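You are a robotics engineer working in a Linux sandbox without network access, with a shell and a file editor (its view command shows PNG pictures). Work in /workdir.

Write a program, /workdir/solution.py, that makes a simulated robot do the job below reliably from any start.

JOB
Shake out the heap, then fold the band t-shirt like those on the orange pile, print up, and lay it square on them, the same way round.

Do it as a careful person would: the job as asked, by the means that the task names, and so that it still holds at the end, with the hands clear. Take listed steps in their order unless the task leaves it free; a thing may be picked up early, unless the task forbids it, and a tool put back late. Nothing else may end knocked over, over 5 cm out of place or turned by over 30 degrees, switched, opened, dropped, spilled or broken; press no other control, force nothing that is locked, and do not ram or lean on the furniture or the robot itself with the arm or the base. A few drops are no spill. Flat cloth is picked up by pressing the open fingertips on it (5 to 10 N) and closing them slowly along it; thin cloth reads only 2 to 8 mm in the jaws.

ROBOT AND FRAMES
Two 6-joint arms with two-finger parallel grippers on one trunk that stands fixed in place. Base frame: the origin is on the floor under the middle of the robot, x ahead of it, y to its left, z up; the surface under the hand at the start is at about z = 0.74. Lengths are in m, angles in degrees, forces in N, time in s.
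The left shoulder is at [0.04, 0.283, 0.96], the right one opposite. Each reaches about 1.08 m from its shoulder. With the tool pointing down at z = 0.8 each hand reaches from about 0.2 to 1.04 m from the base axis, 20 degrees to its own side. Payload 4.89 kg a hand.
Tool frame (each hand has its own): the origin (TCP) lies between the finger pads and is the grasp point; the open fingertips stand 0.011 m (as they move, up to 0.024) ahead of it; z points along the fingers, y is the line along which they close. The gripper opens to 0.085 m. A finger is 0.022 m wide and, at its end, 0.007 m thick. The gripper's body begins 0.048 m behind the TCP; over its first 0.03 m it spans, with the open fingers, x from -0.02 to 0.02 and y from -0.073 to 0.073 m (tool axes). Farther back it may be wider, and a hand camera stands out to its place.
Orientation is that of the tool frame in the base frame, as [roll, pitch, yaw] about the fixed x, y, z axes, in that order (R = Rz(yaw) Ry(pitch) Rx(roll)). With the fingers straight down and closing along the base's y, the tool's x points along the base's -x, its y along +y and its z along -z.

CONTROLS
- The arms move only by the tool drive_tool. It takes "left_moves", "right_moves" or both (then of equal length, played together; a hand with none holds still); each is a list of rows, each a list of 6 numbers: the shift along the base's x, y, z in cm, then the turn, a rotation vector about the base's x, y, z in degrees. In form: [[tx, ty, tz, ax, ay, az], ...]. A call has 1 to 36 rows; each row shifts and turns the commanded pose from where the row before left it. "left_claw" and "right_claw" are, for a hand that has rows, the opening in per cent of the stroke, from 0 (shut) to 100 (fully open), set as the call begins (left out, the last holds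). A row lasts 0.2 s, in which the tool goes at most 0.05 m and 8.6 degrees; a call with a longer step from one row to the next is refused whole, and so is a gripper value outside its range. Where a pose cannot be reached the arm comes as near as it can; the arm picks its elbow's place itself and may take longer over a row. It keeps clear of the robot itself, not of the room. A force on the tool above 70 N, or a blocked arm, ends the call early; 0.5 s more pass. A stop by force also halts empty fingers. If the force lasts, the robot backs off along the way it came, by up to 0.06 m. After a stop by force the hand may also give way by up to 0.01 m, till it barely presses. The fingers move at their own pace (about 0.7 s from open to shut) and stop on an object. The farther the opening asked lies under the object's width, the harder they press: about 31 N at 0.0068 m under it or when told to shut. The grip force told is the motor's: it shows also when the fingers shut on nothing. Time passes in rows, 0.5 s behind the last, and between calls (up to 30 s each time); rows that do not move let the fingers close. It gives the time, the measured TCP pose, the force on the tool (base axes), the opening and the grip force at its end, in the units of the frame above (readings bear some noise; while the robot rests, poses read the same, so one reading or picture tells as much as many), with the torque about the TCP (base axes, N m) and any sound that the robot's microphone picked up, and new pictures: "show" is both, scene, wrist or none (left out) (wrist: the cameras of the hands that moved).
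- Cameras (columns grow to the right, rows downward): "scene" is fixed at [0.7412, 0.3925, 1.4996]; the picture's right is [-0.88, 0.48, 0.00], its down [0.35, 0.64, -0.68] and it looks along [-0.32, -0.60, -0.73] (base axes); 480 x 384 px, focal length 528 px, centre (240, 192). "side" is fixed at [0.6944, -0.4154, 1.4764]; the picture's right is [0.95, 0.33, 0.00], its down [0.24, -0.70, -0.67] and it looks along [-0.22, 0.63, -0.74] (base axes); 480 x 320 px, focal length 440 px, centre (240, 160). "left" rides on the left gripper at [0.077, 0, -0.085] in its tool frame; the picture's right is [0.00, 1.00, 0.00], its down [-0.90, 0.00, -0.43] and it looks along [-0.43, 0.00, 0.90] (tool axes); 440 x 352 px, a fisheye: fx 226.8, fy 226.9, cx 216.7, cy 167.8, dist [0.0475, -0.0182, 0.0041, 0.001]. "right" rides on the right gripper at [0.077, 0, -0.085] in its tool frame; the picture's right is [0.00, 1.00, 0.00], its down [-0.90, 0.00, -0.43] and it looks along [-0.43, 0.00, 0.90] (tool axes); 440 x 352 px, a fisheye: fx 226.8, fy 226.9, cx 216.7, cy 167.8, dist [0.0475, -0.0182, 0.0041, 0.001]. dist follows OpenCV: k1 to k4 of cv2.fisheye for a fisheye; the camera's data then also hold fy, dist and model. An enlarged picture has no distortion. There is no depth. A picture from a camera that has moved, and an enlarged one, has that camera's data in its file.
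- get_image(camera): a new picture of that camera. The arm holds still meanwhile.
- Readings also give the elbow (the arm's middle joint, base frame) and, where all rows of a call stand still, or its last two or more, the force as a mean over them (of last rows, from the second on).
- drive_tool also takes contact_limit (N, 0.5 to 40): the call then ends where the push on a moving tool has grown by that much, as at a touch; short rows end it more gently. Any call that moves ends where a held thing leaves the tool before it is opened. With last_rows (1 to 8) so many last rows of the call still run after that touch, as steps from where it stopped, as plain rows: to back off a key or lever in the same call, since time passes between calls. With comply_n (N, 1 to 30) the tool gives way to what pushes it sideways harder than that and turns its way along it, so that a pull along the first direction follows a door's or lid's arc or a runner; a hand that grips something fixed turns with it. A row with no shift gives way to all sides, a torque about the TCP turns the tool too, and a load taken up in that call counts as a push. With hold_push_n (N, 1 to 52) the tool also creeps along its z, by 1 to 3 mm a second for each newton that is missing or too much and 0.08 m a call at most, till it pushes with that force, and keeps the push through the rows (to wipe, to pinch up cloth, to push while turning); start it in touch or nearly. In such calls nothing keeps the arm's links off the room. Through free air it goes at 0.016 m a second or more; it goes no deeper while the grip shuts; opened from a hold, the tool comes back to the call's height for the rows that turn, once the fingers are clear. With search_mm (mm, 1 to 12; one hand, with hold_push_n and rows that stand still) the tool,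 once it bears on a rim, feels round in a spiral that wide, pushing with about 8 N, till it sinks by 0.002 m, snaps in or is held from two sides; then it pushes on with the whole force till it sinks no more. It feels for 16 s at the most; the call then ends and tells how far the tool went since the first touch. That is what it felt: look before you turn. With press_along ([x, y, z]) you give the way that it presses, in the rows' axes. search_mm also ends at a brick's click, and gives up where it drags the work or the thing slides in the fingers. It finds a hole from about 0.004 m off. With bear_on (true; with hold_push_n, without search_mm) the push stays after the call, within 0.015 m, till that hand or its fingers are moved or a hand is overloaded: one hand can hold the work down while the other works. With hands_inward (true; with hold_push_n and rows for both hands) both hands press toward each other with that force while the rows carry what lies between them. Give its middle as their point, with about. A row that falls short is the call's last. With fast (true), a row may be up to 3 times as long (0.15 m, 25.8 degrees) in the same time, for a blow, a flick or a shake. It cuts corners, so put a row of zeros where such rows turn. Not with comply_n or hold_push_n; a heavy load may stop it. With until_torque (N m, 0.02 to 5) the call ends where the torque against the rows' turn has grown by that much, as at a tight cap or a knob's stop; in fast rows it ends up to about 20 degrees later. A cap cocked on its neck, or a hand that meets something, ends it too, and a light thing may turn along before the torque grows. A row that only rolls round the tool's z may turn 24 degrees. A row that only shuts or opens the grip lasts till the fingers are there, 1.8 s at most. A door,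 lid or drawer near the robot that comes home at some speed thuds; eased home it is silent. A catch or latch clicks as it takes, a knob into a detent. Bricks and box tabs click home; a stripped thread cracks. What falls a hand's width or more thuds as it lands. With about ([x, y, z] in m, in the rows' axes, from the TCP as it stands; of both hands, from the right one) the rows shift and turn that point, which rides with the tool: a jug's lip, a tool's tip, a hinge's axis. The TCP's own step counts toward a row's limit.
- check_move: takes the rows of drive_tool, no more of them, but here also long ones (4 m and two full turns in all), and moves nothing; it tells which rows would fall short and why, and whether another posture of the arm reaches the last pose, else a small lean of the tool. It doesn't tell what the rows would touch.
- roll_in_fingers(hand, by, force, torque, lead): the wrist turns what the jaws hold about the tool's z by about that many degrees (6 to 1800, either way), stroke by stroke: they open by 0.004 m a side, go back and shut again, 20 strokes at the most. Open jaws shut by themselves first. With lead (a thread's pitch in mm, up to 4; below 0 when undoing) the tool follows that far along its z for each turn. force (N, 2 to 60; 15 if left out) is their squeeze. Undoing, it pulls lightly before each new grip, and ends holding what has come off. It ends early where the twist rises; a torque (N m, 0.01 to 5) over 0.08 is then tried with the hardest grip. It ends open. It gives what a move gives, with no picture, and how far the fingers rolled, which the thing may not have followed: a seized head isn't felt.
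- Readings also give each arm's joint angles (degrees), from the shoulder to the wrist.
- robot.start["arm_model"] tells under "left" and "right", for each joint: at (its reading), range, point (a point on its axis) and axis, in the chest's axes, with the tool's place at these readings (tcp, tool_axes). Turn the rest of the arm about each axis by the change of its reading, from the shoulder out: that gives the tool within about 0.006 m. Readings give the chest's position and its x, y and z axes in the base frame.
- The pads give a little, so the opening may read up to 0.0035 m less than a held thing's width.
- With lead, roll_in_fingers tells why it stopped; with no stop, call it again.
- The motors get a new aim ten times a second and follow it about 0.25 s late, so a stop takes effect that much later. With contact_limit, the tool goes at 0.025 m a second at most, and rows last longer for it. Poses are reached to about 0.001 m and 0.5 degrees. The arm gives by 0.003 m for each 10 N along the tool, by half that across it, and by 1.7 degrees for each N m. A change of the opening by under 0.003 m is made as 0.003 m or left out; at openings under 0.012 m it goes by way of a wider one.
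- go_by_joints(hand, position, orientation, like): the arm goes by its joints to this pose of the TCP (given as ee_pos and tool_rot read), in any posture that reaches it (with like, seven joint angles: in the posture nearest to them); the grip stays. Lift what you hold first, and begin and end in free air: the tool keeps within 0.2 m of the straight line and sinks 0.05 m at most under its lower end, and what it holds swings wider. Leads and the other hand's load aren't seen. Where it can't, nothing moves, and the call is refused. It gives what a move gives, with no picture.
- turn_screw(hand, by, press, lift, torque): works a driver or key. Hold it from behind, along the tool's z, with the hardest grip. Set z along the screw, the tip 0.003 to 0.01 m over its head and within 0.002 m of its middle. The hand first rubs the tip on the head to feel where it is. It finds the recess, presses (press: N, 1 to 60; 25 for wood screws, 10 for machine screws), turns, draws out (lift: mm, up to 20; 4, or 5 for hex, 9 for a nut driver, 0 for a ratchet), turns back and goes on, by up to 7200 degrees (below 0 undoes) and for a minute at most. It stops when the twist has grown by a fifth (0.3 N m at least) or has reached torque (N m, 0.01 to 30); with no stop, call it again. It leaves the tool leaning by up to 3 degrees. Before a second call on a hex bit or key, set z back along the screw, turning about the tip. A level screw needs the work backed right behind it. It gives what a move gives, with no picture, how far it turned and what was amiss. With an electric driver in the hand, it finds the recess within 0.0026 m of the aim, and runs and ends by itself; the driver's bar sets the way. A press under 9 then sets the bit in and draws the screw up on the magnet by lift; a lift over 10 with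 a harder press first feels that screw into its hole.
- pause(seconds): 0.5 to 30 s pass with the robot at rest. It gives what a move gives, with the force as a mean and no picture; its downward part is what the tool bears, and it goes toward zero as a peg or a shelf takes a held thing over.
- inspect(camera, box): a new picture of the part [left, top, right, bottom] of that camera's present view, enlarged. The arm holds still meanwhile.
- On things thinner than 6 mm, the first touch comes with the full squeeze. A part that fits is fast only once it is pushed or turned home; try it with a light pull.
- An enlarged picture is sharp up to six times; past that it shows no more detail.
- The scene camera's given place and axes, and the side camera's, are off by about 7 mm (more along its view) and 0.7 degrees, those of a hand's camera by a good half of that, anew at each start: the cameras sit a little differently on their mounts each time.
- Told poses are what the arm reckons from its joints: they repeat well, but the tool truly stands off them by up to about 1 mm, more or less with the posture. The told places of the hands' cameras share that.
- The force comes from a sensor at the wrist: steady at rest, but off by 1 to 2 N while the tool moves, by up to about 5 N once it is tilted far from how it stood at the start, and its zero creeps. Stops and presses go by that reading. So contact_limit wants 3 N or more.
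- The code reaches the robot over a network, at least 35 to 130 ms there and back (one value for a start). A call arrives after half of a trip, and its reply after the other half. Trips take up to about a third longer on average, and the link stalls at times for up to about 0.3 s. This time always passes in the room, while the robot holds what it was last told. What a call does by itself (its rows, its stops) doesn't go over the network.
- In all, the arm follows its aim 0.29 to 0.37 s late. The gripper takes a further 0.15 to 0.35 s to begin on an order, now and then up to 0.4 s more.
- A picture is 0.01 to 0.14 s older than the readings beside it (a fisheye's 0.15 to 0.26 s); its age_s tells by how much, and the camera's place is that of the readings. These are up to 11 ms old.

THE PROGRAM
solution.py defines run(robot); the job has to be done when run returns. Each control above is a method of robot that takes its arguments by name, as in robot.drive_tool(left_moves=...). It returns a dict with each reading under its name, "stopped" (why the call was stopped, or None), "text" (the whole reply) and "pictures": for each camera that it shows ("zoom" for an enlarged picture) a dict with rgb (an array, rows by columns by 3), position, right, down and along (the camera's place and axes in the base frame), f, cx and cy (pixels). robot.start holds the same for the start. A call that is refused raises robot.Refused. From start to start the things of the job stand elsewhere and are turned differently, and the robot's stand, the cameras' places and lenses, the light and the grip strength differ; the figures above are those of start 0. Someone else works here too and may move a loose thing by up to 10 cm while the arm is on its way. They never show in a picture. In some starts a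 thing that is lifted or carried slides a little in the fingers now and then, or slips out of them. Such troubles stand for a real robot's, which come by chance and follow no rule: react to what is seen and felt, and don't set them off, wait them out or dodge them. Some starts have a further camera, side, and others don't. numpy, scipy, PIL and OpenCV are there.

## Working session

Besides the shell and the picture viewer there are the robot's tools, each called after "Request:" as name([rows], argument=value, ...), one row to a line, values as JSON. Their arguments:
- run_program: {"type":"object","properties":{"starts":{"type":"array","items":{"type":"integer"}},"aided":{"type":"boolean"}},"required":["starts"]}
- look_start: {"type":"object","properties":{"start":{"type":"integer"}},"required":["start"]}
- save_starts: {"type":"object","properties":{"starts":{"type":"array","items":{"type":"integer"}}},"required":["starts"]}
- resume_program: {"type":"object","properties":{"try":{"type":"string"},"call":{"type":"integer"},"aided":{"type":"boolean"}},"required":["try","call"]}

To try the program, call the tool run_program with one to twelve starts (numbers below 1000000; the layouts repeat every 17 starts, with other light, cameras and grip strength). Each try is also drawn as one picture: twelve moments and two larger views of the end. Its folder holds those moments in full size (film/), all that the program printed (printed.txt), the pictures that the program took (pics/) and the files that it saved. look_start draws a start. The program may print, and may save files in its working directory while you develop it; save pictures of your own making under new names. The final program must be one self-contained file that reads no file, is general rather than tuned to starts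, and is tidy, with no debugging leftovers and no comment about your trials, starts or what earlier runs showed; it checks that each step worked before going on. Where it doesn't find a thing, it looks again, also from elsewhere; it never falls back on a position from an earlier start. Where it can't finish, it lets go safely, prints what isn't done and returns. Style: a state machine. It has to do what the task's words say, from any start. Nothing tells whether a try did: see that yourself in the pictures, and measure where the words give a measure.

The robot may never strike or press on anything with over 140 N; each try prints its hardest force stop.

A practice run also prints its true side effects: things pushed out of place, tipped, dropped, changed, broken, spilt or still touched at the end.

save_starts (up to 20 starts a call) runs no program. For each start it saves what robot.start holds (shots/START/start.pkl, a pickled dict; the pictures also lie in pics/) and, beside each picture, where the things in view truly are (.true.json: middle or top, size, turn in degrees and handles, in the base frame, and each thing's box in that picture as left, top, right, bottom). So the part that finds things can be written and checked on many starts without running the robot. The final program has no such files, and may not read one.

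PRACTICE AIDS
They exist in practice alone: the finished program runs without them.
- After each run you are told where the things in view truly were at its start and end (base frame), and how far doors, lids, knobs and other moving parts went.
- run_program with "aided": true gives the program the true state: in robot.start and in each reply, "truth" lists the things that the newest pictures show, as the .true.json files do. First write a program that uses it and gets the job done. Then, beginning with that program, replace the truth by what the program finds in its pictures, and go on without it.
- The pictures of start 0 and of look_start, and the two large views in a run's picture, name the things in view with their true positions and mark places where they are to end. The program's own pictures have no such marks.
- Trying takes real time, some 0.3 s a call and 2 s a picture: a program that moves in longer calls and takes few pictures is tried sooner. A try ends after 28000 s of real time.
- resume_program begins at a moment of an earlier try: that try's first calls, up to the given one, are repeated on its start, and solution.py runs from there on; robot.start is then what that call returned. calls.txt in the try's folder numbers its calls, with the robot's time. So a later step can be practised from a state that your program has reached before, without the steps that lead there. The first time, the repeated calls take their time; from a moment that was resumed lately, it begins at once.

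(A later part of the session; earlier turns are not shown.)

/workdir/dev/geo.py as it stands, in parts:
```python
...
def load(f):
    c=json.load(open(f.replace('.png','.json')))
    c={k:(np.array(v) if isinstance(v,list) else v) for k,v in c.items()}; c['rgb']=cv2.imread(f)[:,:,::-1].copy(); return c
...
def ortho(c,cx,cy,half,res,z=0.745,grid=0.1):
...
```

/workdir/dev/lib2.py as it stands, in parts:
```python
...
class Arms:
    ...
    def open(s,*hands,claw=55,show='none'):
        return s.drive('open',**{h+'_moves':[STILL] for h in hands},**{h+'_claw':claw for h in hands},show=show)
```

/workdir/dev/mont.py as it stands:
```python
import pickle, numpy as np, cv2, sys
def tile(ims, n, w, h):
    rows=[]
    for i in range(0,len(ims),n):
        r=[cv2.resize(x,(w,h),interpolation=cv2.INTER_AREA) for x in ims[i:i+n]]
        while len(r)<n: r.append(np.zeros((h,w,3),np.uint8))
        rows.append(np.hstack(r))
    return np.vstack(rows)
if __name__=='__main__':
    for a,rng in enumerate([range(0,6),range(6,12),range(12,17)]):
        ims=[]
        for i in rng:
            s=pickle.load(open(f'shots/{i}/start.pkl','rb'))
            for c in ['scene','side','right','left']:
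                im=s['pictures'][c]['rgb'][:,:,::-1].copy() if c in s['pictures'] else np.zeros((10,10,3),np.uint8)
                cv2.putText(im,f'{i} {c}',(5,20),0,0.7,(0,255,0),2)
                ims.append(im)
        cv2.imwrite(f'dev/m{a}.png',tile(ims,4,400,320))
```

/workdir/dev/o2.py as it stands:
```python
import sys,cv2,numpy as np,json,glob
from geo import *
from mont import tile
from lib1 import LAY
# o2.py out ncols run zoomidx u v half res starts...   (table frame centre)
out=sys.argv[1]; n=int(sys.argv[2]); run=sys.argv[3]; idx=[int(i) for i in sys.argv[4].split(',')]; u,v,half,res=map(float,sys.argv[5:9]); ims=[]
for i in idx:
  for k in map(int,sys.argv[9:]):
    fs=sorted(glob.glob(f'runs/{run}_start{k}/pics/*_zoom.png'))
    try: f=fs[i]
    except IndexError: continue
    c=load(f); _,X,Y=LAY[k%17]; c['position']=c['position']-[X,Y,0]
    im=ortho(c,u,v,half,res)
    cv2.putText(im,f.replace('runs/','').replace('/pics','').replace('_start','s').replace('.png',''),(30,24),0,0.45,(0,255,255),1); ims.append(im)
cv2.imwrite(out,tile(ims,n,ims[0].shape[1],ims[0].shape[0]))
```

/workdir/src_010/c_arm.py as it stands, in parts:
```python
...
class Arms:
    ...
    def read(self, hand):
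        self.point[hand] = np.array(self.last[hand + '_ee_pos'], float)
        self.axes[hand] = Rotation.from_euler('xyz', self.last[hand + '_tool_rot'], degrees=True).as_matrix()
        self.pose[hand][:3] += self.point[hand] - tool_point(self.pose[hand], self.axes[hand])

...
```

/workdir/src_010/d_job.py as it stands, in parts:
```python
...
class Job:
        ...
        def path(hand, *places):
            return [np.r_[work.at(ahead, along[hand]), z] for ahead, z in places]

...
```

View /workdir/start0/pics/000_scene.png

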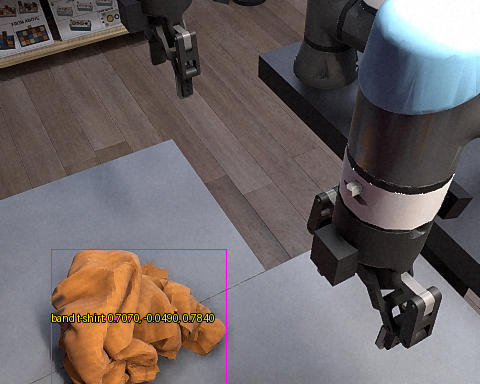

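```bash
cd /workdir && python dev/o2.py /tmp/a.png 4 010 -2 0.19 -0.05 0.3 0.0016 0 2 3 4 5 8 10 15 && python dev/o2.py /tmp/b.png 4 010 -1 0.02 0.62 0.3 0.0016 0 2 3 4 5 8 10 15 && ls runs/010_start3 runs/010_start3/pics && cat runs/010_start3/log.txt | cut -c1-260 | grep -v "^      P" | tail -60
```

```text
runs/010_start3:
calls.txt
film
film.png
log.txt
pics
printed.txt
solution.py

runs/010_start3/pics:
000_left.json
000_left.png
000_right.json
000_right.png
000_scene.json
000_scene.png
000_side.json
000_side.png
001_left.json
001_left.png
001_right.json
001_right.png
002_left.json
002_left.png
002_right.json
002_right.png
005_left.json
005_left.png
011_left.json
011_left.png
011_right.json
011_right.png
012_right.json
012_right.png
022_left.json
022_left.png
023_left.json
023_left.png
035_left.json
035_left.png
035_right.json
035_right.png
036_zoom.json
036_zoom.png
037_left.json
037_left.png
037_right.json
037_right.png
044_left.json
044_left.png
044_right.json
044_right.png
046_zoom.json
046_zoom.png
048_left.json
048_left.png
048_right.json
048_right.png
057_left.json
057_left.png
057_right.json
057_right.png
059_zoom.json
059_zoom.png
066_left.json
066_left.png
066_right.json
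066_right.png
069_left.json
069_left.png
069_right.json
069_right.png
073_left.json
073_left.png
073_right.json
073_right.png
075_scene.json
075_scene.png
087_left.json
087_left.png
089_zoom.json
089_zoom.png
[32] assess/look n9 clk 79.9 (+2.7) real 22 | l [0.535, 0.4942, 1.1928] F[-0.3, -0.3, 0.0] op 0.0853 ff 0.0 | r [0.6411, -0.1283, 1.3568] F[-0.6, 0.2, 0.4] op 0.0853 ff 0.1 
      T {'centre': [0.762, -0.065, 0.748], 'corners': [[0.634, 0.232, 0.761], [0.617, -0.4, 0.754], [0.873, -0.399, 0.742], [0.885, 0.215, 0.748]], 'top_z': 0.778, 'own_corners': [[0.799, -0.397, 0.753], [0.663, -0.404, 0.767], [0.792, 0.098, 0.756], [0.749, 0
   * assess 88.4 0.658 0.279 0.918 False
[33] assess/dbg inspect
      T {'centre': [0.762, -0.065, 0.748], 'corners': [[0.634, 0.232, 0.761], [0.617, -0.4, 0.754], [0.873, -0.399, 0.742], [0.885, 0.215, 0.748]], 'top_z': 0.778, 'own_corners': [[0.799, -0.397, 0.753], [0.663, -0.404, 0.767], [0.792, 0.098, 0.756], [0.749, 0
   * widths [0.267, 0.267, 0.267, 0.27, 0.264, 0.261, 0.264]
   * shift 0.23 lead 0.191 height 0.12 strip [0.764 0.247] 88.5
[34] fold_length/pinch_end n6 clk 83.0 (+3.1) real 3 | l [0.876, 0.2086, 0.9643] F[-0.2, -0.2, -0.5] op 0.0472 ff 0.0 | r [0.5341, 0.094, 0.9066] F[-0.6, 0.4, 1.1] op 0.0472 ff 0.0 
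[35] fold_length/pinch_end/pinch n2 clk 85.1 (+2.1) real 3 | l [0.876, 0.2085, 0.8335] F[0.4, 0.2, -0.1] op 0.0472 ff 0.0 | r [0.6499, 0.218, 0.8368] F[-0.9, 0.9, 0.8] op 0.0472 ff 0.0 
      T {'centre': [0.762, -0.065, 0.748], 'corners': [[0.634, 0.232, 0.761], [0.617, -0.4, 0.754], [0.873, -0.399, 0.742], [0.885, 0.215, 0.748]], 'top_z': 0.778, 'own_corners': [[0.799, -0.397, 0.753], [0.663, -0.404, 0.767], [0.792, 0.098, 0.756], [0.749, 0
   * changed 0.0
   * changed 0.0
[36] fold_length/pinch_end/pinch n4 clk 86.7 (+1.6) real 13 | l [0.8755, 0.2072, 0.7668] F[-0.5, 0.0, 5.2] op 0.048 ff 0.8 | r [0.6502, 0.2185, 0.7681] F[-0.2, 1.0, 3.7] op 0.0476 ff 0.2 
[37] fold_length/pinch_end/pinch/claws n1 clk 89.9 (+3.2) real 70 | l [0.8762, 0.2077, 0.7685] F[-0.8, -0.4, 7.4] op 0.0036 ff 20.4 | r [0.6509, 0.2181, 0.7698] F[0.7, -1.0, 6.1] op 0.0041 ff 20.0 
[38] fold_length check_move every row is in reach
[39] fold_length n21 clk 94.9 (+5.0) real 162 | l [0.8586, -0.1887, 0.7961] F[-2.8, 2.7, 2.1] op 0.0036 ff 19.8 | r [0.6365, -0.2028, 0.7899] F[1.2, 1.9, 1.3] op 0.0036 ff 19.6 
[40] fold_length/withdraw/release/claws n1 clk 96.7 (+1.8) real 33 | l [0.8585, -0.1883, 0.7949] F[-1.7, 1.6, 1.7] op 0.0463 ff 0.0 | r [0.6359, -0.2028, 0.7893] F[-0.1, 1.0, 0.6] op 0.0472 ff 0.1 
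[41] fold_length/withdraw n3 clk 98.1 (+1.4) real 23 | l [0.8148, -0.1608, 0.9338] F[-0.9, 0.8, 0.5] op 0.0463 ff 0.2 | r [0.5818, -0.2378, 0.9289] F[-0.3, 1.0, 0.3] op 0.0472 ff 0.0 
[42] assess/look n9 clk 101.5 (+3.4) real 15 | l [0.5335, 0.4943, 1.1926] F[0.0, -0.3, -0.6] op 0.0853 ff 0.1 | r [0.6278, -0.1067, 1.3564] F[0.1, 0.8, 0.4] op 0.0853 ff 0.0 
      T {'centre': [0.761, -0.074, 0.754], 'corners': [[0.624, 0.073, 0.76], [0.631, -0.243, 0.762], [0.892, -0.225, 0.742], [0.889, 0.067, 0.763]], 'top_z': 0.788, 'own_corners': [[0.787, -0.222, 0.751], [0.684, -0.227, 0.752], [0.758, -0.093, 0.754], [0.746,
   * assess 88.4 0.34 0.301 0.891 True
[43] assess/dbg inspect
      T {'centre': [0.761, -0.074, 0.754], 'corners': [[0.624, 0.073, 0.76], [0.631, -0.243, 0.762], [0.892, -0.225, 0.742], [0.889, 0.067, 0.763]], 'top_z': 0.788, 'own_corners': [[0.787, -0.222, 0.751], [0.684, -0.227, 0.752], [0.758, -0.093, 0.754], [0.746,
   * pack -91.6 0.334 0.295 0.889 [-0.033 -0.006] 0.0086
   * pile [0.548 0.495] 12.0 0.355 0.282 shift [-0.02 -0.16] 0.156
[44] fetch_pile n5 clk 103.6 (+2.1) real 2 | r [0.4507, -0.6189, 1.1434] F[-0.2, -0.1, -0.6] op 0.0853 ff 0.1 
[45] fetch_pile/push_pile n5 clk 105.4 (+1.8) real 2 | l [0.5284, 0.69, 0.9235] F[-0.3, 0.0, 0.3] op 0.0853 ff 0.2 
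[46] fetch_pile/push_pile n4 clk 107.0 (+1.6) real 2 | l [0.5303, 0.68, 0.7571] F[-0.2, 0.2, 0.6] op 0.0853 ff 0.0 
[47] fetch_pile/push_pile n13 clk 110.4 (+3.4) real 6 | l [0.5379, 0.5093, 0.7571] F[-0.4, -0.2, 0.3] op 0.0853 ff 0.0 
[48] fetch_pile/push_pile n2 clk 111.5 (+1.1) real 1 | l [0.5317, 0.5385, 0.9428] F[-0.5, -0.3, 0.0] op 0.0853 ff 0.0 
[49] carry/look n8 clk 114.9 (+3.4) real 5 | l [0.5455, 0.3351, 1.1929] F[0.0, -0.5, -0.3] op 0.0853 ff 0.0 | r [0.7192, -0.0954, 1.2255] F[0.0, 1.1, -0.1] op 0.0853 ff 0.1 
      T {'centre': [0.761, -0.074, 0.754], 'corners': [[0.624, 0.073, 0.76], [0.631, -0.243, 0.762], [0.892, -0.225, 0.742], [0.889, 0.067, 0.763]], 'top_z': 0.788, 'own_corners': [[0.787, -0.222, 0.751], [0.684, -0.227, 0.752], [0.758, -0.093, 0.754], [0.746,
   * pack -91.5 0.332 0.292 0.892 [-0.034 -0.007] 0.0085
   * pile [0.562 0.333] 13.2 0.355 0.282
[50] carry/pinch_end n6 clk 118.2 (+3.3) real 3 | l [0.8725, 0.0513, 0.9676] F[-0.4, 0.5, 0.0] op 0.0472 ff 0.0 | r [0.5151, -0.0583, 0.9081] F[0.0, 1.9, 0.6] op 0.0472 ff 0.1 
[51] carry/pinch_end/pinch n2 clk 119.3 (+1.1) real 3 | l [0.8748, 0.0502, 0.8362] F[0.5, 0.0, 0.2] op 0.0472 ff 0.0 | r [0.6478, 0.0482, 0.838] F[0.2, 1.6, 0.4] op 0.0472 ff 0.0 
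      T {'centre': [0.761, -0.074, 0.754], 'corners': [[0.624, 0.073, 0.76], [0.631, -0.243, 0.762], [0.892, -0.225, 0.742], [0.889, 0.067, 0.763]], 'top_z': 0.788, 'own_corners': [[0.787, -0.222, 0.751], [0.684, -0.227, 0.752], [0.758, -0.093, 0.754], [0.746,
   * changed 0.001
   * changed 0.126
[52] carry/pinch_end/pinch n4 clk 120.9 (+1.6) real 27 | l [0.8767, 0.0504, 0.7716] F[-0.4, -1.0, 8.7] op 0.0489 ff 1.9 | r [0.648, 0.0478, 0.7726] F[-0.7, 1.2, 8.0] op 0.0476 ff 1.0 
[53] carry/pinch_end/pinch/claws n1 clk 123.5 (+2.6) real 94 | l [0.8763, 0.0507, 0.7736] F[-0.5, 0.4, 11.3] op 0.0076 ff 18.8 | r [0.648, 0.0477, 0.7744] F[0.7, 1.5, 9.8] op 0.0071 ff 17.1 
[54] carry n21 clk 128.5 (+5.0) real 128 | l [0.739, 0.489, 1.1929] F[0.2, -1.5, -0.7] op 0.0048 ff 13.5 | r [0.7759, 0.2609, 1.205] F[0.2, 3.6, -0.2] op 0.0052 ff 13.4 
      T {'centre': [0.781, 0.362, 1.045], 'corners': [[0.689, 0.512, 0.847], [0.806, 0.158, 0.979], [0.865, 0.198, 0.985], [0.773, 0.508, 1.075]], 'top_z': 1.216, 'own_corners': [[0.755, 0.476, 0.832], [0.789, 0.328, 0.858], [0.82, 0.29, 0.955], [0.761, 0.39, 
   * hang
[55] carry/dbg get_image
      T {'centre': [0.782, 0.362, 1.045], 'corners': [[0.688, 0.51, 0.847], [0.807, 0.158, 0.979], [0.872, 0.208, 0.984], [0.773, 0.508, 1.075]], 'top_z': 1.217, 'own_corners': [[0.752, 0.476, 0.832], [0.794, 0.33, 0.859], [0.824, 0.29, 0.956], [0.761, 0.389, 
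[56] carry check_move every row is in reach
[57] carry n23 clk 134.1 (+5.6) real 129 | l [0.3967, 0.4083, 0.8181] F[2.6, -0.6, 3.8] op 0.0056 ff 14.7 | r [0.4598, 0.1881, 0.8198] F[1.9, 2.3, 2.0] op 0.0052 ff 12.9 
[58] carry/withdraw/release/claws n1 clk 136.3 (+2.2) real 62 | l [0.3967, 0.4081, 0.8179] F[-0.7, -0.1, 0.1] op 0.0468 ff 0.0 | r [0.4595, 0.188, 0.82] F[0.4, 1.2, -1.4] op 0.0463 ff 0.1 
[59] carry/withdraw n3 clk 137.7 (+1.4) real 26 | l [0.3902, 0.4065, 0.9713] F[0.0, -0.2, -0.2] op 0.0472 ff 0.1 | r [0.5301, 0.1633, 0.9451] F[0.4, 1.8, -2.6] op 0.0463 ff 0.0 
[60] tidy n9 clk 140.3 (+2.6) real 3 | r [0.4505, -0.6193, 1.1424] F[-0.7, 0.1, 0.4] op 0.0463 ff 0.0 
[61] tidy/return_pile/push_pile n9 clk 143.9 (+3.6) real 4 | l [0.5864, 0.1388, 0.9238] F[0.0, 0.0, -0.8] op 0.0853 ff 0.1 
[62] tidy/return_pile/push_pile n4 clk 145.5 (+1.6) real 13 | l [0.5846, 0.1488, 0.7576] F[-0.2, 0.0, 0.0] op 0.0853 ff 0.1 
[63] tidy/return_pile/push_pile n13 clk 148.9 (+3.4) real 84 | l [0.5733, 0.322, 0.7567] F[0.0, 0.5, -0.5] op 0.0853 ff 0.1 
[64] tidy/return_pile/push_pile n2 clk 150.0 (+1.1) real 12 | l [0.5804, 0.2929, 0.943] F[-0.2, -0.3, -1.2] op 0.0853 ff 0.1 
[65] tidy n5 clk 151.8 (+1.8) real 4 | l [0.5362, 0.492, 1.1925] F[0.3, -0.3, -0.3] op 0.0853 ff 0.1 
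      T {'centre': [0.539, 0.481, 0.79], 'corners': [[0.369, 0.58, 0.802], [0.422, 0.337, 0.789], [0.696, 0.318, 0.758], [0.647, 0.695, 0.771]], 'top_z': 0.827, 'own_corners': [[0.679, 0.662, 0.782], [0.712, 0.474, 0.787], [0.654, 0.422, 0.788], [0.539, 0.517,
   * final [-0.176 -0.194] [0.171 0.171] [-0.042 -0.02 ] 0.0073 [0.548 0.495] 13.2
[66] tidy/dbg inspect
      T {'centre': [0.539, 0.481, 0.79], 'corners': [[0.369, 0.58, 0.802], [0.422, 0.337, 0.789], [0.696, 0.318, 0.758], [0.647, 0.695, 0.771]], 'top_z': 0.827, 'own_corners': [[0.679, 0.662, 0.782], [0.712, 0.474, 0.787], [0.654, 0.422, 0.788], [0.539, 0.517,
```

View /tmp/a.png

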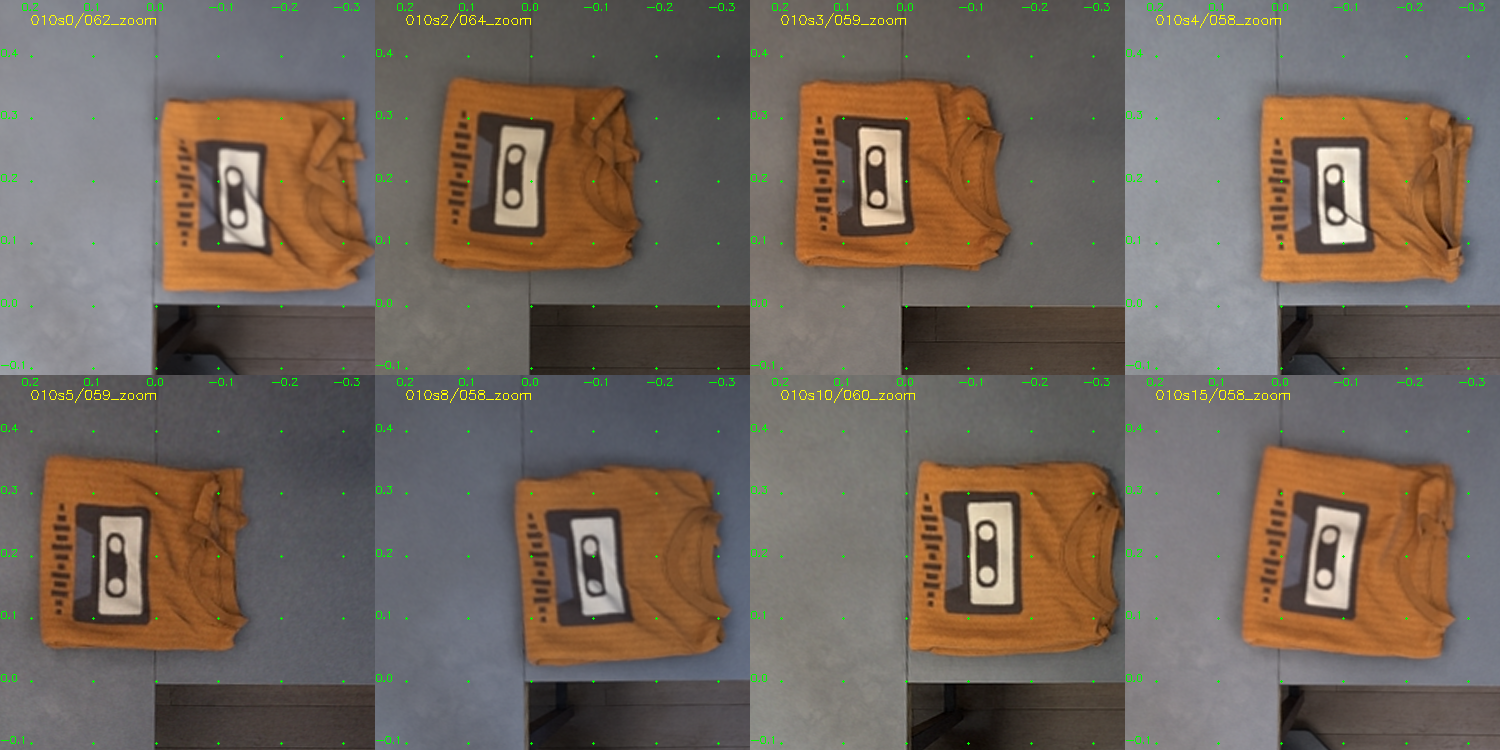

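View /tmp/b.png

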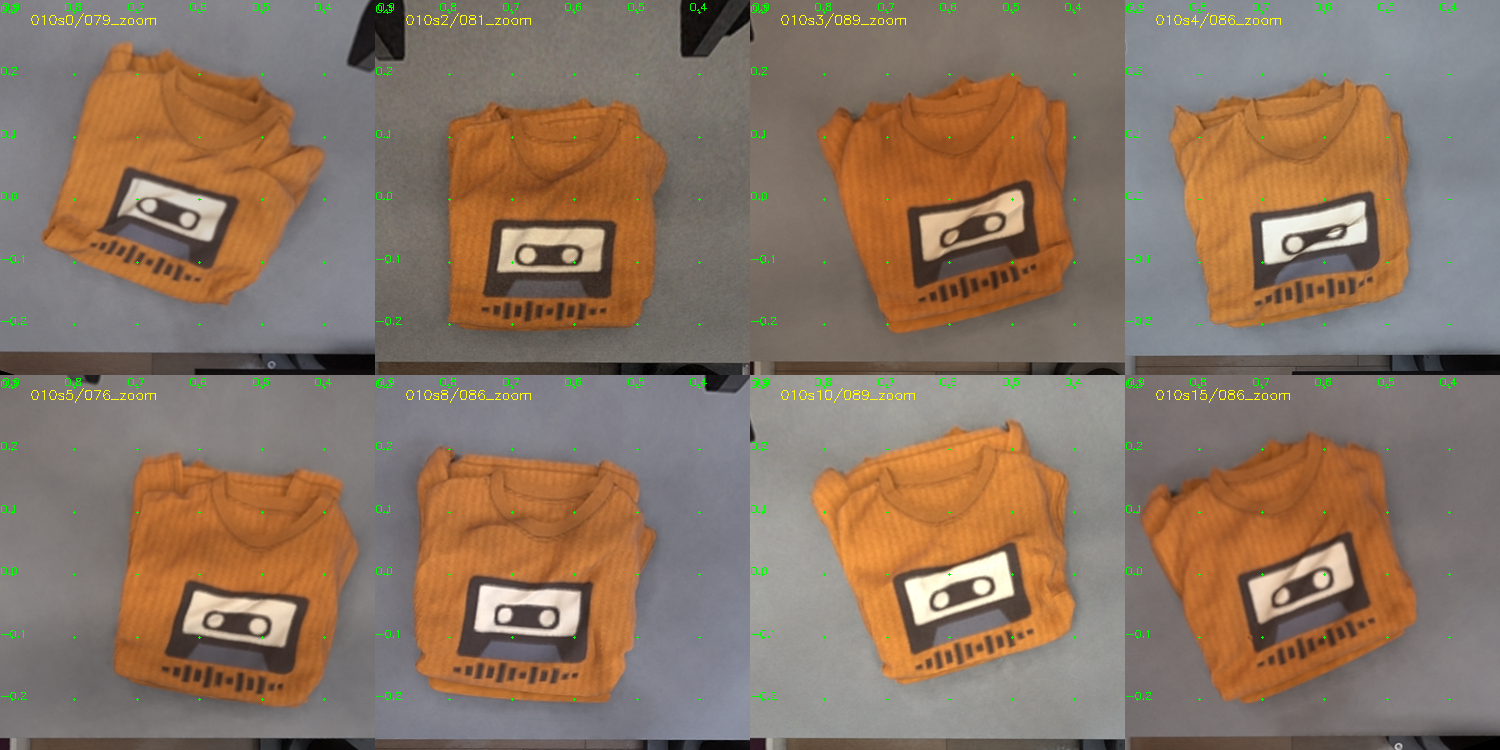

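```bash
cd /workdir && grep "^      [TP]" runs/010_start3/log.txt | tail -3; grep -h "^      P" runs/010_start3/log.txt | head -1; python - <<'E'
import ast,re,numpy as np
for k in (0,2,3,4,5,8,9,10,12,13,15):
    L=open(f'runs/010_start{k}/log.txt').read().split('\n')
    i=next(i for i,l in enumerate(L) if l.startswith('   * shift'))
    m=re.search(r'shift (\S+) lead (\S+) height (\S+) strip \[(.*)\] (\S+)',L[i]); shift,lead,h=map(float,m.groups()[:3]); o=np.array(m.group(4).split(),float); a=np.radians(float(m.group(5)))
    ah=np.array([np.cos(a),np.sin(a)]); le=np.array([-ah[1],ah[0]])
    loc=lambda p:np.array([(np.array(p[:2])-o)@ah,(np.array(p[:2])-o)@le])
    T0=[ast.literal_eval(l[8:]) for l in L[:i] if l.startswith('      T')][-1]
    j=next(j for j in range(i,len(L)) if 'assess/look' in L[j])
    T1=next(ast.literal_eval(l[8:]) for l in L[j:] if l.startswith('      T'))
    f=next(l for l in L[i:] if re.match(r'\[\d+\] fold_length n',l)); c=next(l for l in L[i:] if 'pinch/claws' in l)
    print(k,'shift',shift,'lead',lead,'h',h,'hem0',[loc(p).round(3).tolist() for p in T0['own_corners'][:2]],'neck0',loc(T0['neck']).round(3),'hem1-lead',[(loc(p)-[lead,0]).round(3).tolist() for p in T1['own_corners'][:2]],'neck1-lead',(loc(T1['neck'])-[lead,0]).round(3), re.findall(r'op (\S+)',c))
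    print('    corners1',[(loc(p)-[lead,0]).round(3).tolist() for p in T1['corners']], T1['top_z'])
E
```

```text
      T {'centre': [0.539, 0.481, 0.79], 'corners': [[0.369, 0.58, 0.802], [0.422, 0.337, 0.789], [0.696, 0.318, 0.758], [0.647, 0.695, 0.771]], 'top_z': 0.827, 'own_corners': [[0.679, 0.662, 0.782], [0.712, 0.474, 0.787], [0.654, 0.422, 0.788], [0.539, 0.517, 0.784]], 'lies_open': 0.3, 'neck': [0.691, 0.48, 0.789]}
      P {'name': 'folded band t-shirt', 'centre': [0.545, 0.502, 0.769], 'size': [0.286, 0.372, 0.02], 'yaw': -75.0, 'tilt': 0, 'foot_top_z': [0.76, 0.779]}
      P {'name': 'folded band t-shirt', 'centre': [0.556, 0.498, 0.749], 'size': [0.286, 0.372, 0.02], 'yaw': -76.0, 'tilt': 0, 'foot_top_z': [0.736, 0.762]}
      P {'name': 'folded band t-shirt', 'centre': [0.548, 0.495, 0.769], 'size': [0.286, 0.372, 0.02], 'yaw': -77.0, 'tilt': 0, 'foot_top_z': [0.76, 0.779]}
0 shift 0.05 lead 0.011 h 0.12 hem0 [[-0.667, -0.064], [-0.644, 0.068]] neck0 [-0.004 -0.002] hem1-lead [[-0.679, -0.069], [-0.672, 0.069]] neck1-lead [-0.667  0.014] ['0.0021', '0.004']
    corners1 [[-0.378, 0.165], [-0.677, 0.121], [-0.648, -0.159], [-0.364, -0.131]] 0.802
2 shift 0.22 lead 0.181 h 0.12 hem0 [[-0.655, -0.047], [-0.644, 0.116]] neck0 [-0.013  0.01 ] hem1-lead [[-0.686, -0.029], [-0.679, 0.087]] neck1-lead [-0.664  0.005] ['0.0063', '0.004']
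    corners1 [[-0.687, 0.124], [-0.662, -0.134], [-0.389, -0.142], [-0.377, 0.139]] 0.804
3 shift 0.23 lead 0.191 h 0.12 hem0 [[-0.643, -0.052], [-0.653, 0.084]] neck0 [-0.014  0.008] hem1-lead [[-0.659, -0.035], [-0.667, 0.068]] neck1-lead [-0.678  0.005] ['0.0036', '0.0041']
    corners1 [[-0.369, 0.135], [-0.684, 0.12], [-0.659, -0.14], [-0.368, -0.13]] 0.788
4 shift 0.09 lead 0.051 h 0.12 hem0 [[-0.677, -0.074], [-0.641, 0.019]] neck0 [-0.011  0.01 ] hem1-lead [[-0.673, -0.076], [-0.641, 0.017]] neck1-lead [-0.629  0.012] ['0.0048', '0.0037']
    corners1 [[-0.356, 0.131], [-0.649, 0.132], [-0.676, -0.115], [-0.357, -0.142]] 0.803
5 shift 0.24 lead 0.201 h 0.12 hem0 [[-0.67, -0.061], [-0.645, 0.029]] neck0 [-0.015  0.015] hem1-lead [[-0.695, -0.07], [-0.681, 0.021]] neck1-lead [-0.678  0.016] ['0.0036', '0.0036']
    corners1 [[-0.392, 0.146], [-0.687, 0.125], [-0.682, -0.155], [-0.378, -0.145]] 0.789
8 shift 0.07 lead 0.031 h 0.12 hem0 [[-0.652, -0.021], [-0.649, 0.089]] neck0 [-0.014  0.007] hem1-lead [[-0.668, -0.02], [-0.67, 0.082]] neck1-lead [-0.662  0.006] ['0.002', '0.0032']
    corners1 [[-0.375, 0.161], [-0.68, 0.132], [-0.663, -0.123], [-0.357, -0.119]] 0.796
9 shift 0.15 lead 0.111 h 0.12 hem0 [[-0.658, -0.03], [-0.641, 0.069]] neck0 [-0.007 -0.001] hem1-lead [[-0.65, -0.052], [-0.651, 0.014]] neck1-lead [-0.65   0.002] ['0.0', '0.0048']
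    corners1 [[-0.363, 0.131], [-0.668, 0.131], [-0.649, -0.156], [-0.36, -0.15]] 0.803
10 shift 0.04 lead 0.001 h 0.12 hem0 [[-0.666, -0.074], [-0.645, 0.087]] neck0 [-0.022 -0.012] hem1-lead [[-0.68, -0.061], [-0.659, 0.062]] neck1-lead [-0.663 -0.017] ['0.0036', '0.0029']
    corners1 [[-0.359, 0.133], [-0.661, 0.111], [-0.636, -0.156], [-0.371, -0.152]] 0.797
12 shift 0.04 lead -0.004 h 0.13 hem0 [[-0.654, -0.046], [-0.645, 0.02]] neck0 [-0.007  0.022] hem1-lead [[-0.651, -0.051], [-0.647, 0.016]] neck1-lead [-0.611  0.022] ['0.0023', '0.0049']
    corners1 [[-0.367, 0.144], [-0.68, 0.12], [-0.658, -0.133], [-0.355, -0.132]] 0.797
13 shift 0.04 lead 0.001 h 0.12 hem0 [[-0.679, -0.052], [-0.66, 0.051]] neck0 [-0.019  0.014] hem1-lead [[-0.678, -0.063], [-0.673, 0.036]] neck1-lead [-0.669  0.01 ] ['0.0059', '0.0025']
    corners1 [[-0.367, 0.13], [-0.687, 0.117], [-0.663, -0.158], [-0.365, -0.15]] 0.79
15 shift 0.07 lead 0.031 h 0.12 hem0 [[-0.665, -0.062], [-0.658, 0.079]] neck0 [-0.022  0.008] hem1-lead [[-0.67, -0.07], [-0.667, 0.068]] neck1-lead [-0.66  -0.003] ['0.0032', '0.0027']
    corners1 [[-0.669, 0.13], [-0.659, -0.176], [-0.37, -0.167], [-0.357, 0.13]] 0.793
```

```bash
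cd /workdir && python dev/o2.py /tmp/a.png 4 010 1 0.19 0.2 0.22 0.0012 0 2 3 4 5 8 10 15; cat dev/geo.py dev/mont.py; sed -n 1,20p dev/lib1.py; cat dev/g2.py
```

```text
import json,cv2,numpy as np
def load(f):
    c=json.load(open(f.replace('.png','.json')))
    c={k:(np.array(v) if isinstance(v,list) else v) for k,v in c.items()}; c['rgb']=cv2.imread(f)[:,:,::-1].copy(); return c
def project(c,P):
    d=P-c['position']; x=d@c['right']; y=d@c['down']; z=d@c['along']
    if c.get('model')=='fisheye':
        r=np.hypot(x,y)+1e-9; t=np.arctan2(r,z); k=c['dist']
        td=t*(1+k[0]*t**2+k[1]*t**4+k[2]*t**6+k[3]*t**8)
        return c['cx']+c['f']*td*x/r, c['cy']+c['fy']*td*y/r, t<1.3
    return c['cx']+c['f']*x/z, c['cy']+c['f']*y/z, z>0
def ortho(c,cx,cy,half,res,z=0.745,grid=0.1):
    X,Y=np.meshgrid(np.arange(cx+half,cx-half,-res),np.arange(cy+half,cy-half,-res),indexing='ij')
    u,v,ok=project(c,np.dstack([X,Y,np.full_like(X,z)]))
    im=cv2.remap(c['rgb'],u.astype('f'),v.astype('f'),cv2.INTER_CUBIC); im[~ok]=0
    im=im[:,:,::-1].copy()
    if grid:
        for g in np.arange(-1.5,1.5,grid):
            for h in np.arange(-1.5,1.5,grid):
                cv2.circle(im,(int((cy+half-h)/res),int((cx+half-g)/res)),1,(0,255,0),-1)
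            cv2.putText(im,f'{g:.1f}',(0,int((cx+half-g)/res)),0,0.35,(0,255,0)); cv2.putText(im,f'{g:.1f}',(int((cy+half-g)/res)-10,10),0,0.35,(0,255,0))
    return im
import pickle, numpy as np, cv2, sys
def tile(ims, n, w, h):
    rows=[]
    for i in range(0,len(ims),n):
        r=[cv2.resize(x,(w,h),interpolation=cv2.INTER_AREA) for x in ims[i:i+n]]
        while len(r)<n: r.append(np.zeros((h,w,3),np.uint8))
        rows.append(np.hstack(r))
    return np.vstack(rows)
if __name__=='__main__':
    for a,rng in enumerate([range(0,6),range(6,12),range(12,17)]):
        ims=[]
        for i in rng:
            s=pickle.load(open(f'shots/{i}/start.pkl','rb'))
            for c in ['scene','side','right','left']:
                im=s['pictures'][c]['rgb'][:,:,::-1].copy() if c in s['pictures'] else np.zeros((10,10,3),np.uint8)
                cv2.putText(im,f'{i} {c}',(5,20),0,0.7,(0,255,0),2)
                ims.append(im)
        cv2.imwrite(f'dev/m{a}.png',tile(ims,4,400,320))
import time, math, pickle
import numpy as np, cv2
from scipy.spatial.transform import Rotation
HANDS=('left','right')
DOWN=np.diag([-1.,1,-1]); STILL=[0.]*6; TZ=0.74
def rot(axis,deg): return Rotation.from_rotvec(np.asarray(axis,float)*math.radians(deg)).as_matrix()
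def unit(v): v=np.asarray(v,float); return v/(np.linalg.norm(v)+1e-12)
def heading(v): return math.degrees(math.atan2(v[1],v[0]))
def toward(a): return np.array([math.cos(math.radians(a)),math.sin(math.radians(a))])
def wrap(a): return (a+180)%360-180
BASE={'left':np.array([0.06,0.42,0.96]),'right':np.array([0.06,-0.42,0.96])}
SIDE={'left':1,'right':-1}
def stretch(h,p,z):
    w=p-0.242*z-BASE[h]; d=math.hypot(w[0],w[1])
    if d<0.14: return 0.
    phi=math.atan2(w[1],w[0])+SIDE[h]*math.asin(0.134/d)
    n=SIDE[h]*np.array([math.sin(phi),-math.cos(phi),0])
    return float(np.linalg.norm(w-0.134*n-0.1*SIDE[h]*unit(np.cross(n,z))))
def orient(h,pose,lean):
    R=rot([0,0,1],pose[3])@rot([0,1,0],-pose[4])@DOWN
import sys,numpy as np
g={}; exec(open('/workdir/src/a_geo.py').read()+open('/workdir/src/b_see.py').read()+open('/workdir/src/c_arm.py').read(),g)
from clr import limbs,gap
def st(h,p,yaw,tilt,lean=0):
    A=g['tool_axes'](h,np.r_[p,yaw,tilt],lean); return limbs(h,np.array(p),A)
def allg(A,B):
    T=np.linspace(0,1,17)[:,None]; o=[]
    for i,(a,b,r) in enumerate(A):
        for j,(c,d,s) in enumerate(B):
            o.append((round(float(np.linalg.norm((a+T*(b-a))[:,None]-(c+T*(d-c))[None],axis=2).min()-r-s),3),i,j))
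    return sorted(o)[:5]
for L,ly,ll,R,ry,rt in [((0.3417,0.7505,0.8362),72.2,0,(0.2831,0.5241,0.834),117.2,35),((0.3277,0.7047,0.836),72.8,0,(0.2641,0.4804,0.8357),117.8,35),((0.3071,0.7369,0.8171),77,0,(0.2658,0.5091,0.8199),136.9,38),((0.2779,0.6264,0.957),89.3,0,(0.2866,0.3945,0.9098),149.3,38),((0.3412, 0.7504, 0.9559),72.3,0,(0.2823, 0.5252, 0.9587),132.3,38)]:
    print(allg(st('left',L,ly,0,ll),st('right',R,ry,rt)))
```

View /tmp/a.png

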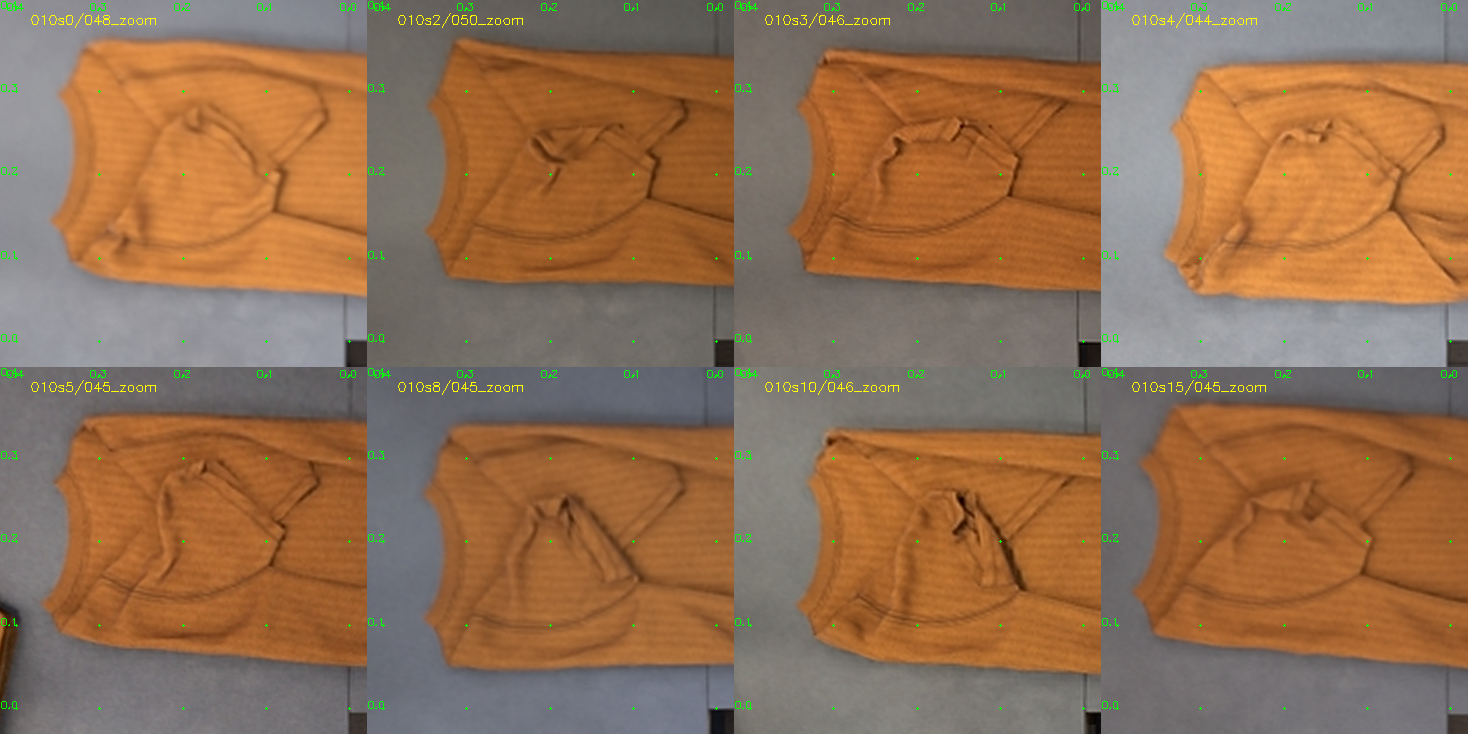

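```bash
cd /workdir && python - <<'E'
import sys; sys.path.insert(0,'dev')
from geo import *; from mont import tile
import glob,ast,re
ims=[]
for k,f in ((3,'066_left'),(3,'002_left'),(10,'002_left'),(2,'002_left')):
    c=load(f'runs/010_start{k}/pics/{f}.png')
    P=[ast.literal_eval(l[8:]) for l in open(f'runs/010_start{k}/log.txt') if l.startswith('      P')][0]
    x,y=P['centre'][:2]
    if f[:3]=='066': x,y=0.562,0.333
    im=ortho(c,x,y,0.25,0.0007,z=0.777,grid=0)
    a=np.radians(P['yaw']+90); ah=np.array([np.cos(a),np.sin(a)]); le=np.array([-ah[1],ah[0]])
    q=np.array([s*0.186*ah+t*0.143*le for s,t in ((1,1),(1,-1),(-1,-1),(-1,1))])
    cv2.polylines(im,[np.int32(np.c_[(0.25-q[:,1])/0.0007,(0.25-q[:,0])/0.0007])],True,(0,255,0),1)
    ims.append(im)
cv2.imwrite('/tmp/a.png',tile(ims,2,600,600))
E
ls shots/3; python -c "
import json,glob
for f in sorted(glob.glob('/workdir/shots/3/pics/*.true.json')): print(f, open(f).read()[:1500])"
```

```text
pics
start.pkl
/workdir/shots/3/pics/000_left.true.json {"time_s": 0.0, "things": [{"name": "band t-shirt", "centre": [0.765, -0.018, 0.784], "corners": [[0.604, -0.013, 0.747], [0.739, -0.146, 0.749], [0.859, -0.048, 0.802], [0.798, 0.092, 0.743]], "top_z": 0.885, "own_corners": [[0.722, 0.067, 0.744], [0.787, -0.02, 0.742], [0.616, 0.009, 0.752], [0.795, 0.068, 0.741]], "lies_open": 0.12, "neck": [0.777, -0.132, 0.744], "box": [86, 150, 195, 287]}, {"name": "folded band t-shirt", "centre": [0.548, 0.495, 0.769], "size": [0.286, 0.372, 0.02], "yaw": -77.0, "tilt": 0, "foot_top_z": [0.76, 0.779], "box": [317, 6, 455, 213]}]}
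/workdir/shots/3/pics/000_right.true.json {"time_s": 0.0, "things": [{"name": "band t-shirt", "centre": [0.765, -0.018, 0.784], "corners": [[0.604, -0.013, 0.747], [0.739, -0.146, 0.749], [0.859, -0.048, 0.802], [0.798, 0.092, 0.743]], "top_z": 0.885, "own_corners": [[0.722, 0.067, 0.744], [0.787, -0.02, 0.742], [0.616, 0.009, 0.752], [0.795, 0.068, 0.741]], "lies_open": 0.12, "neck": [0.777, -0.132, 0.744], "box": [283, 107, 378, 234]}, {"name": "folded band t-shirt", "centre": [0.548, 0.495, 0.769], "size": [0.286, 0.372, 0.02], "yaw": -77.0, "tilt": 0, "foot_top_z": [0.76, 0.779], "box": [421, 32, 485, 169]}]}
/workdir/shots/3/pics/000_scene.true.json {"time_s": 0.0, "things": [{"name": "band t-shirt", "centre": [0.765, -0.018, 0.784], "corners": [[0.604, -0.013, 0.747], [0.739, -0.146, 0.749], [0.859, -0.048, 0.802], [0.798, 0.092, 0.743]], "top_z": 0.885, "own_corners": [[0.722, 0.067, 0.744], [0.787, -0.02, 0.742], [0.616, 0.009, 0.752], [0.795, 0.068, 0.741]], "lies_open": 0.12, "neck": [0.777, -0.132, 0.744], "box": [271, 244, 431, 382]}, {"name": "folded band t-shirt", "centre": [0.548, 0.495, 0.769], "size": [0.286, 0.372, 0.02], "yaw": -77.0, "tilt": 0, "foot_top_z": [0.76, 0.779], "box": [283, 109, 454, 188]}]}
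/workdir/shots/3/pics/000_side.true.json {"time_s": 0.0, "things": [{"name": "band t-shirt", "centre": [0.765, -0.018, 0.784], "corners": [[0.604, -0.013, 0.747], [0.739, -0.146, 0.749], [0.859, -0.048, 0.802], [0.798, 0.092, 0.743]], "top_z": 0.885, "own_corners": [[0.722, 0.067, 0.744], [0.787, -0.02, 0.742], [0.616, 0.009, 0.752], [0.795, 0.068, 0.741]], "lies_open": 0.12, "neck": [0.777, -0.132, 0.744], "box": [210, 190, 332, 303]}, {"name": "folded band t-shirt", "centre": [0.548, 0.495, 0.769], "size": [0.286, 0.372, 0.02], "yaw": -77.0, "tilt": 0, "foot_top_z": [0.76, 0.779], "box": [12, 141, 171, 222]}]}
```

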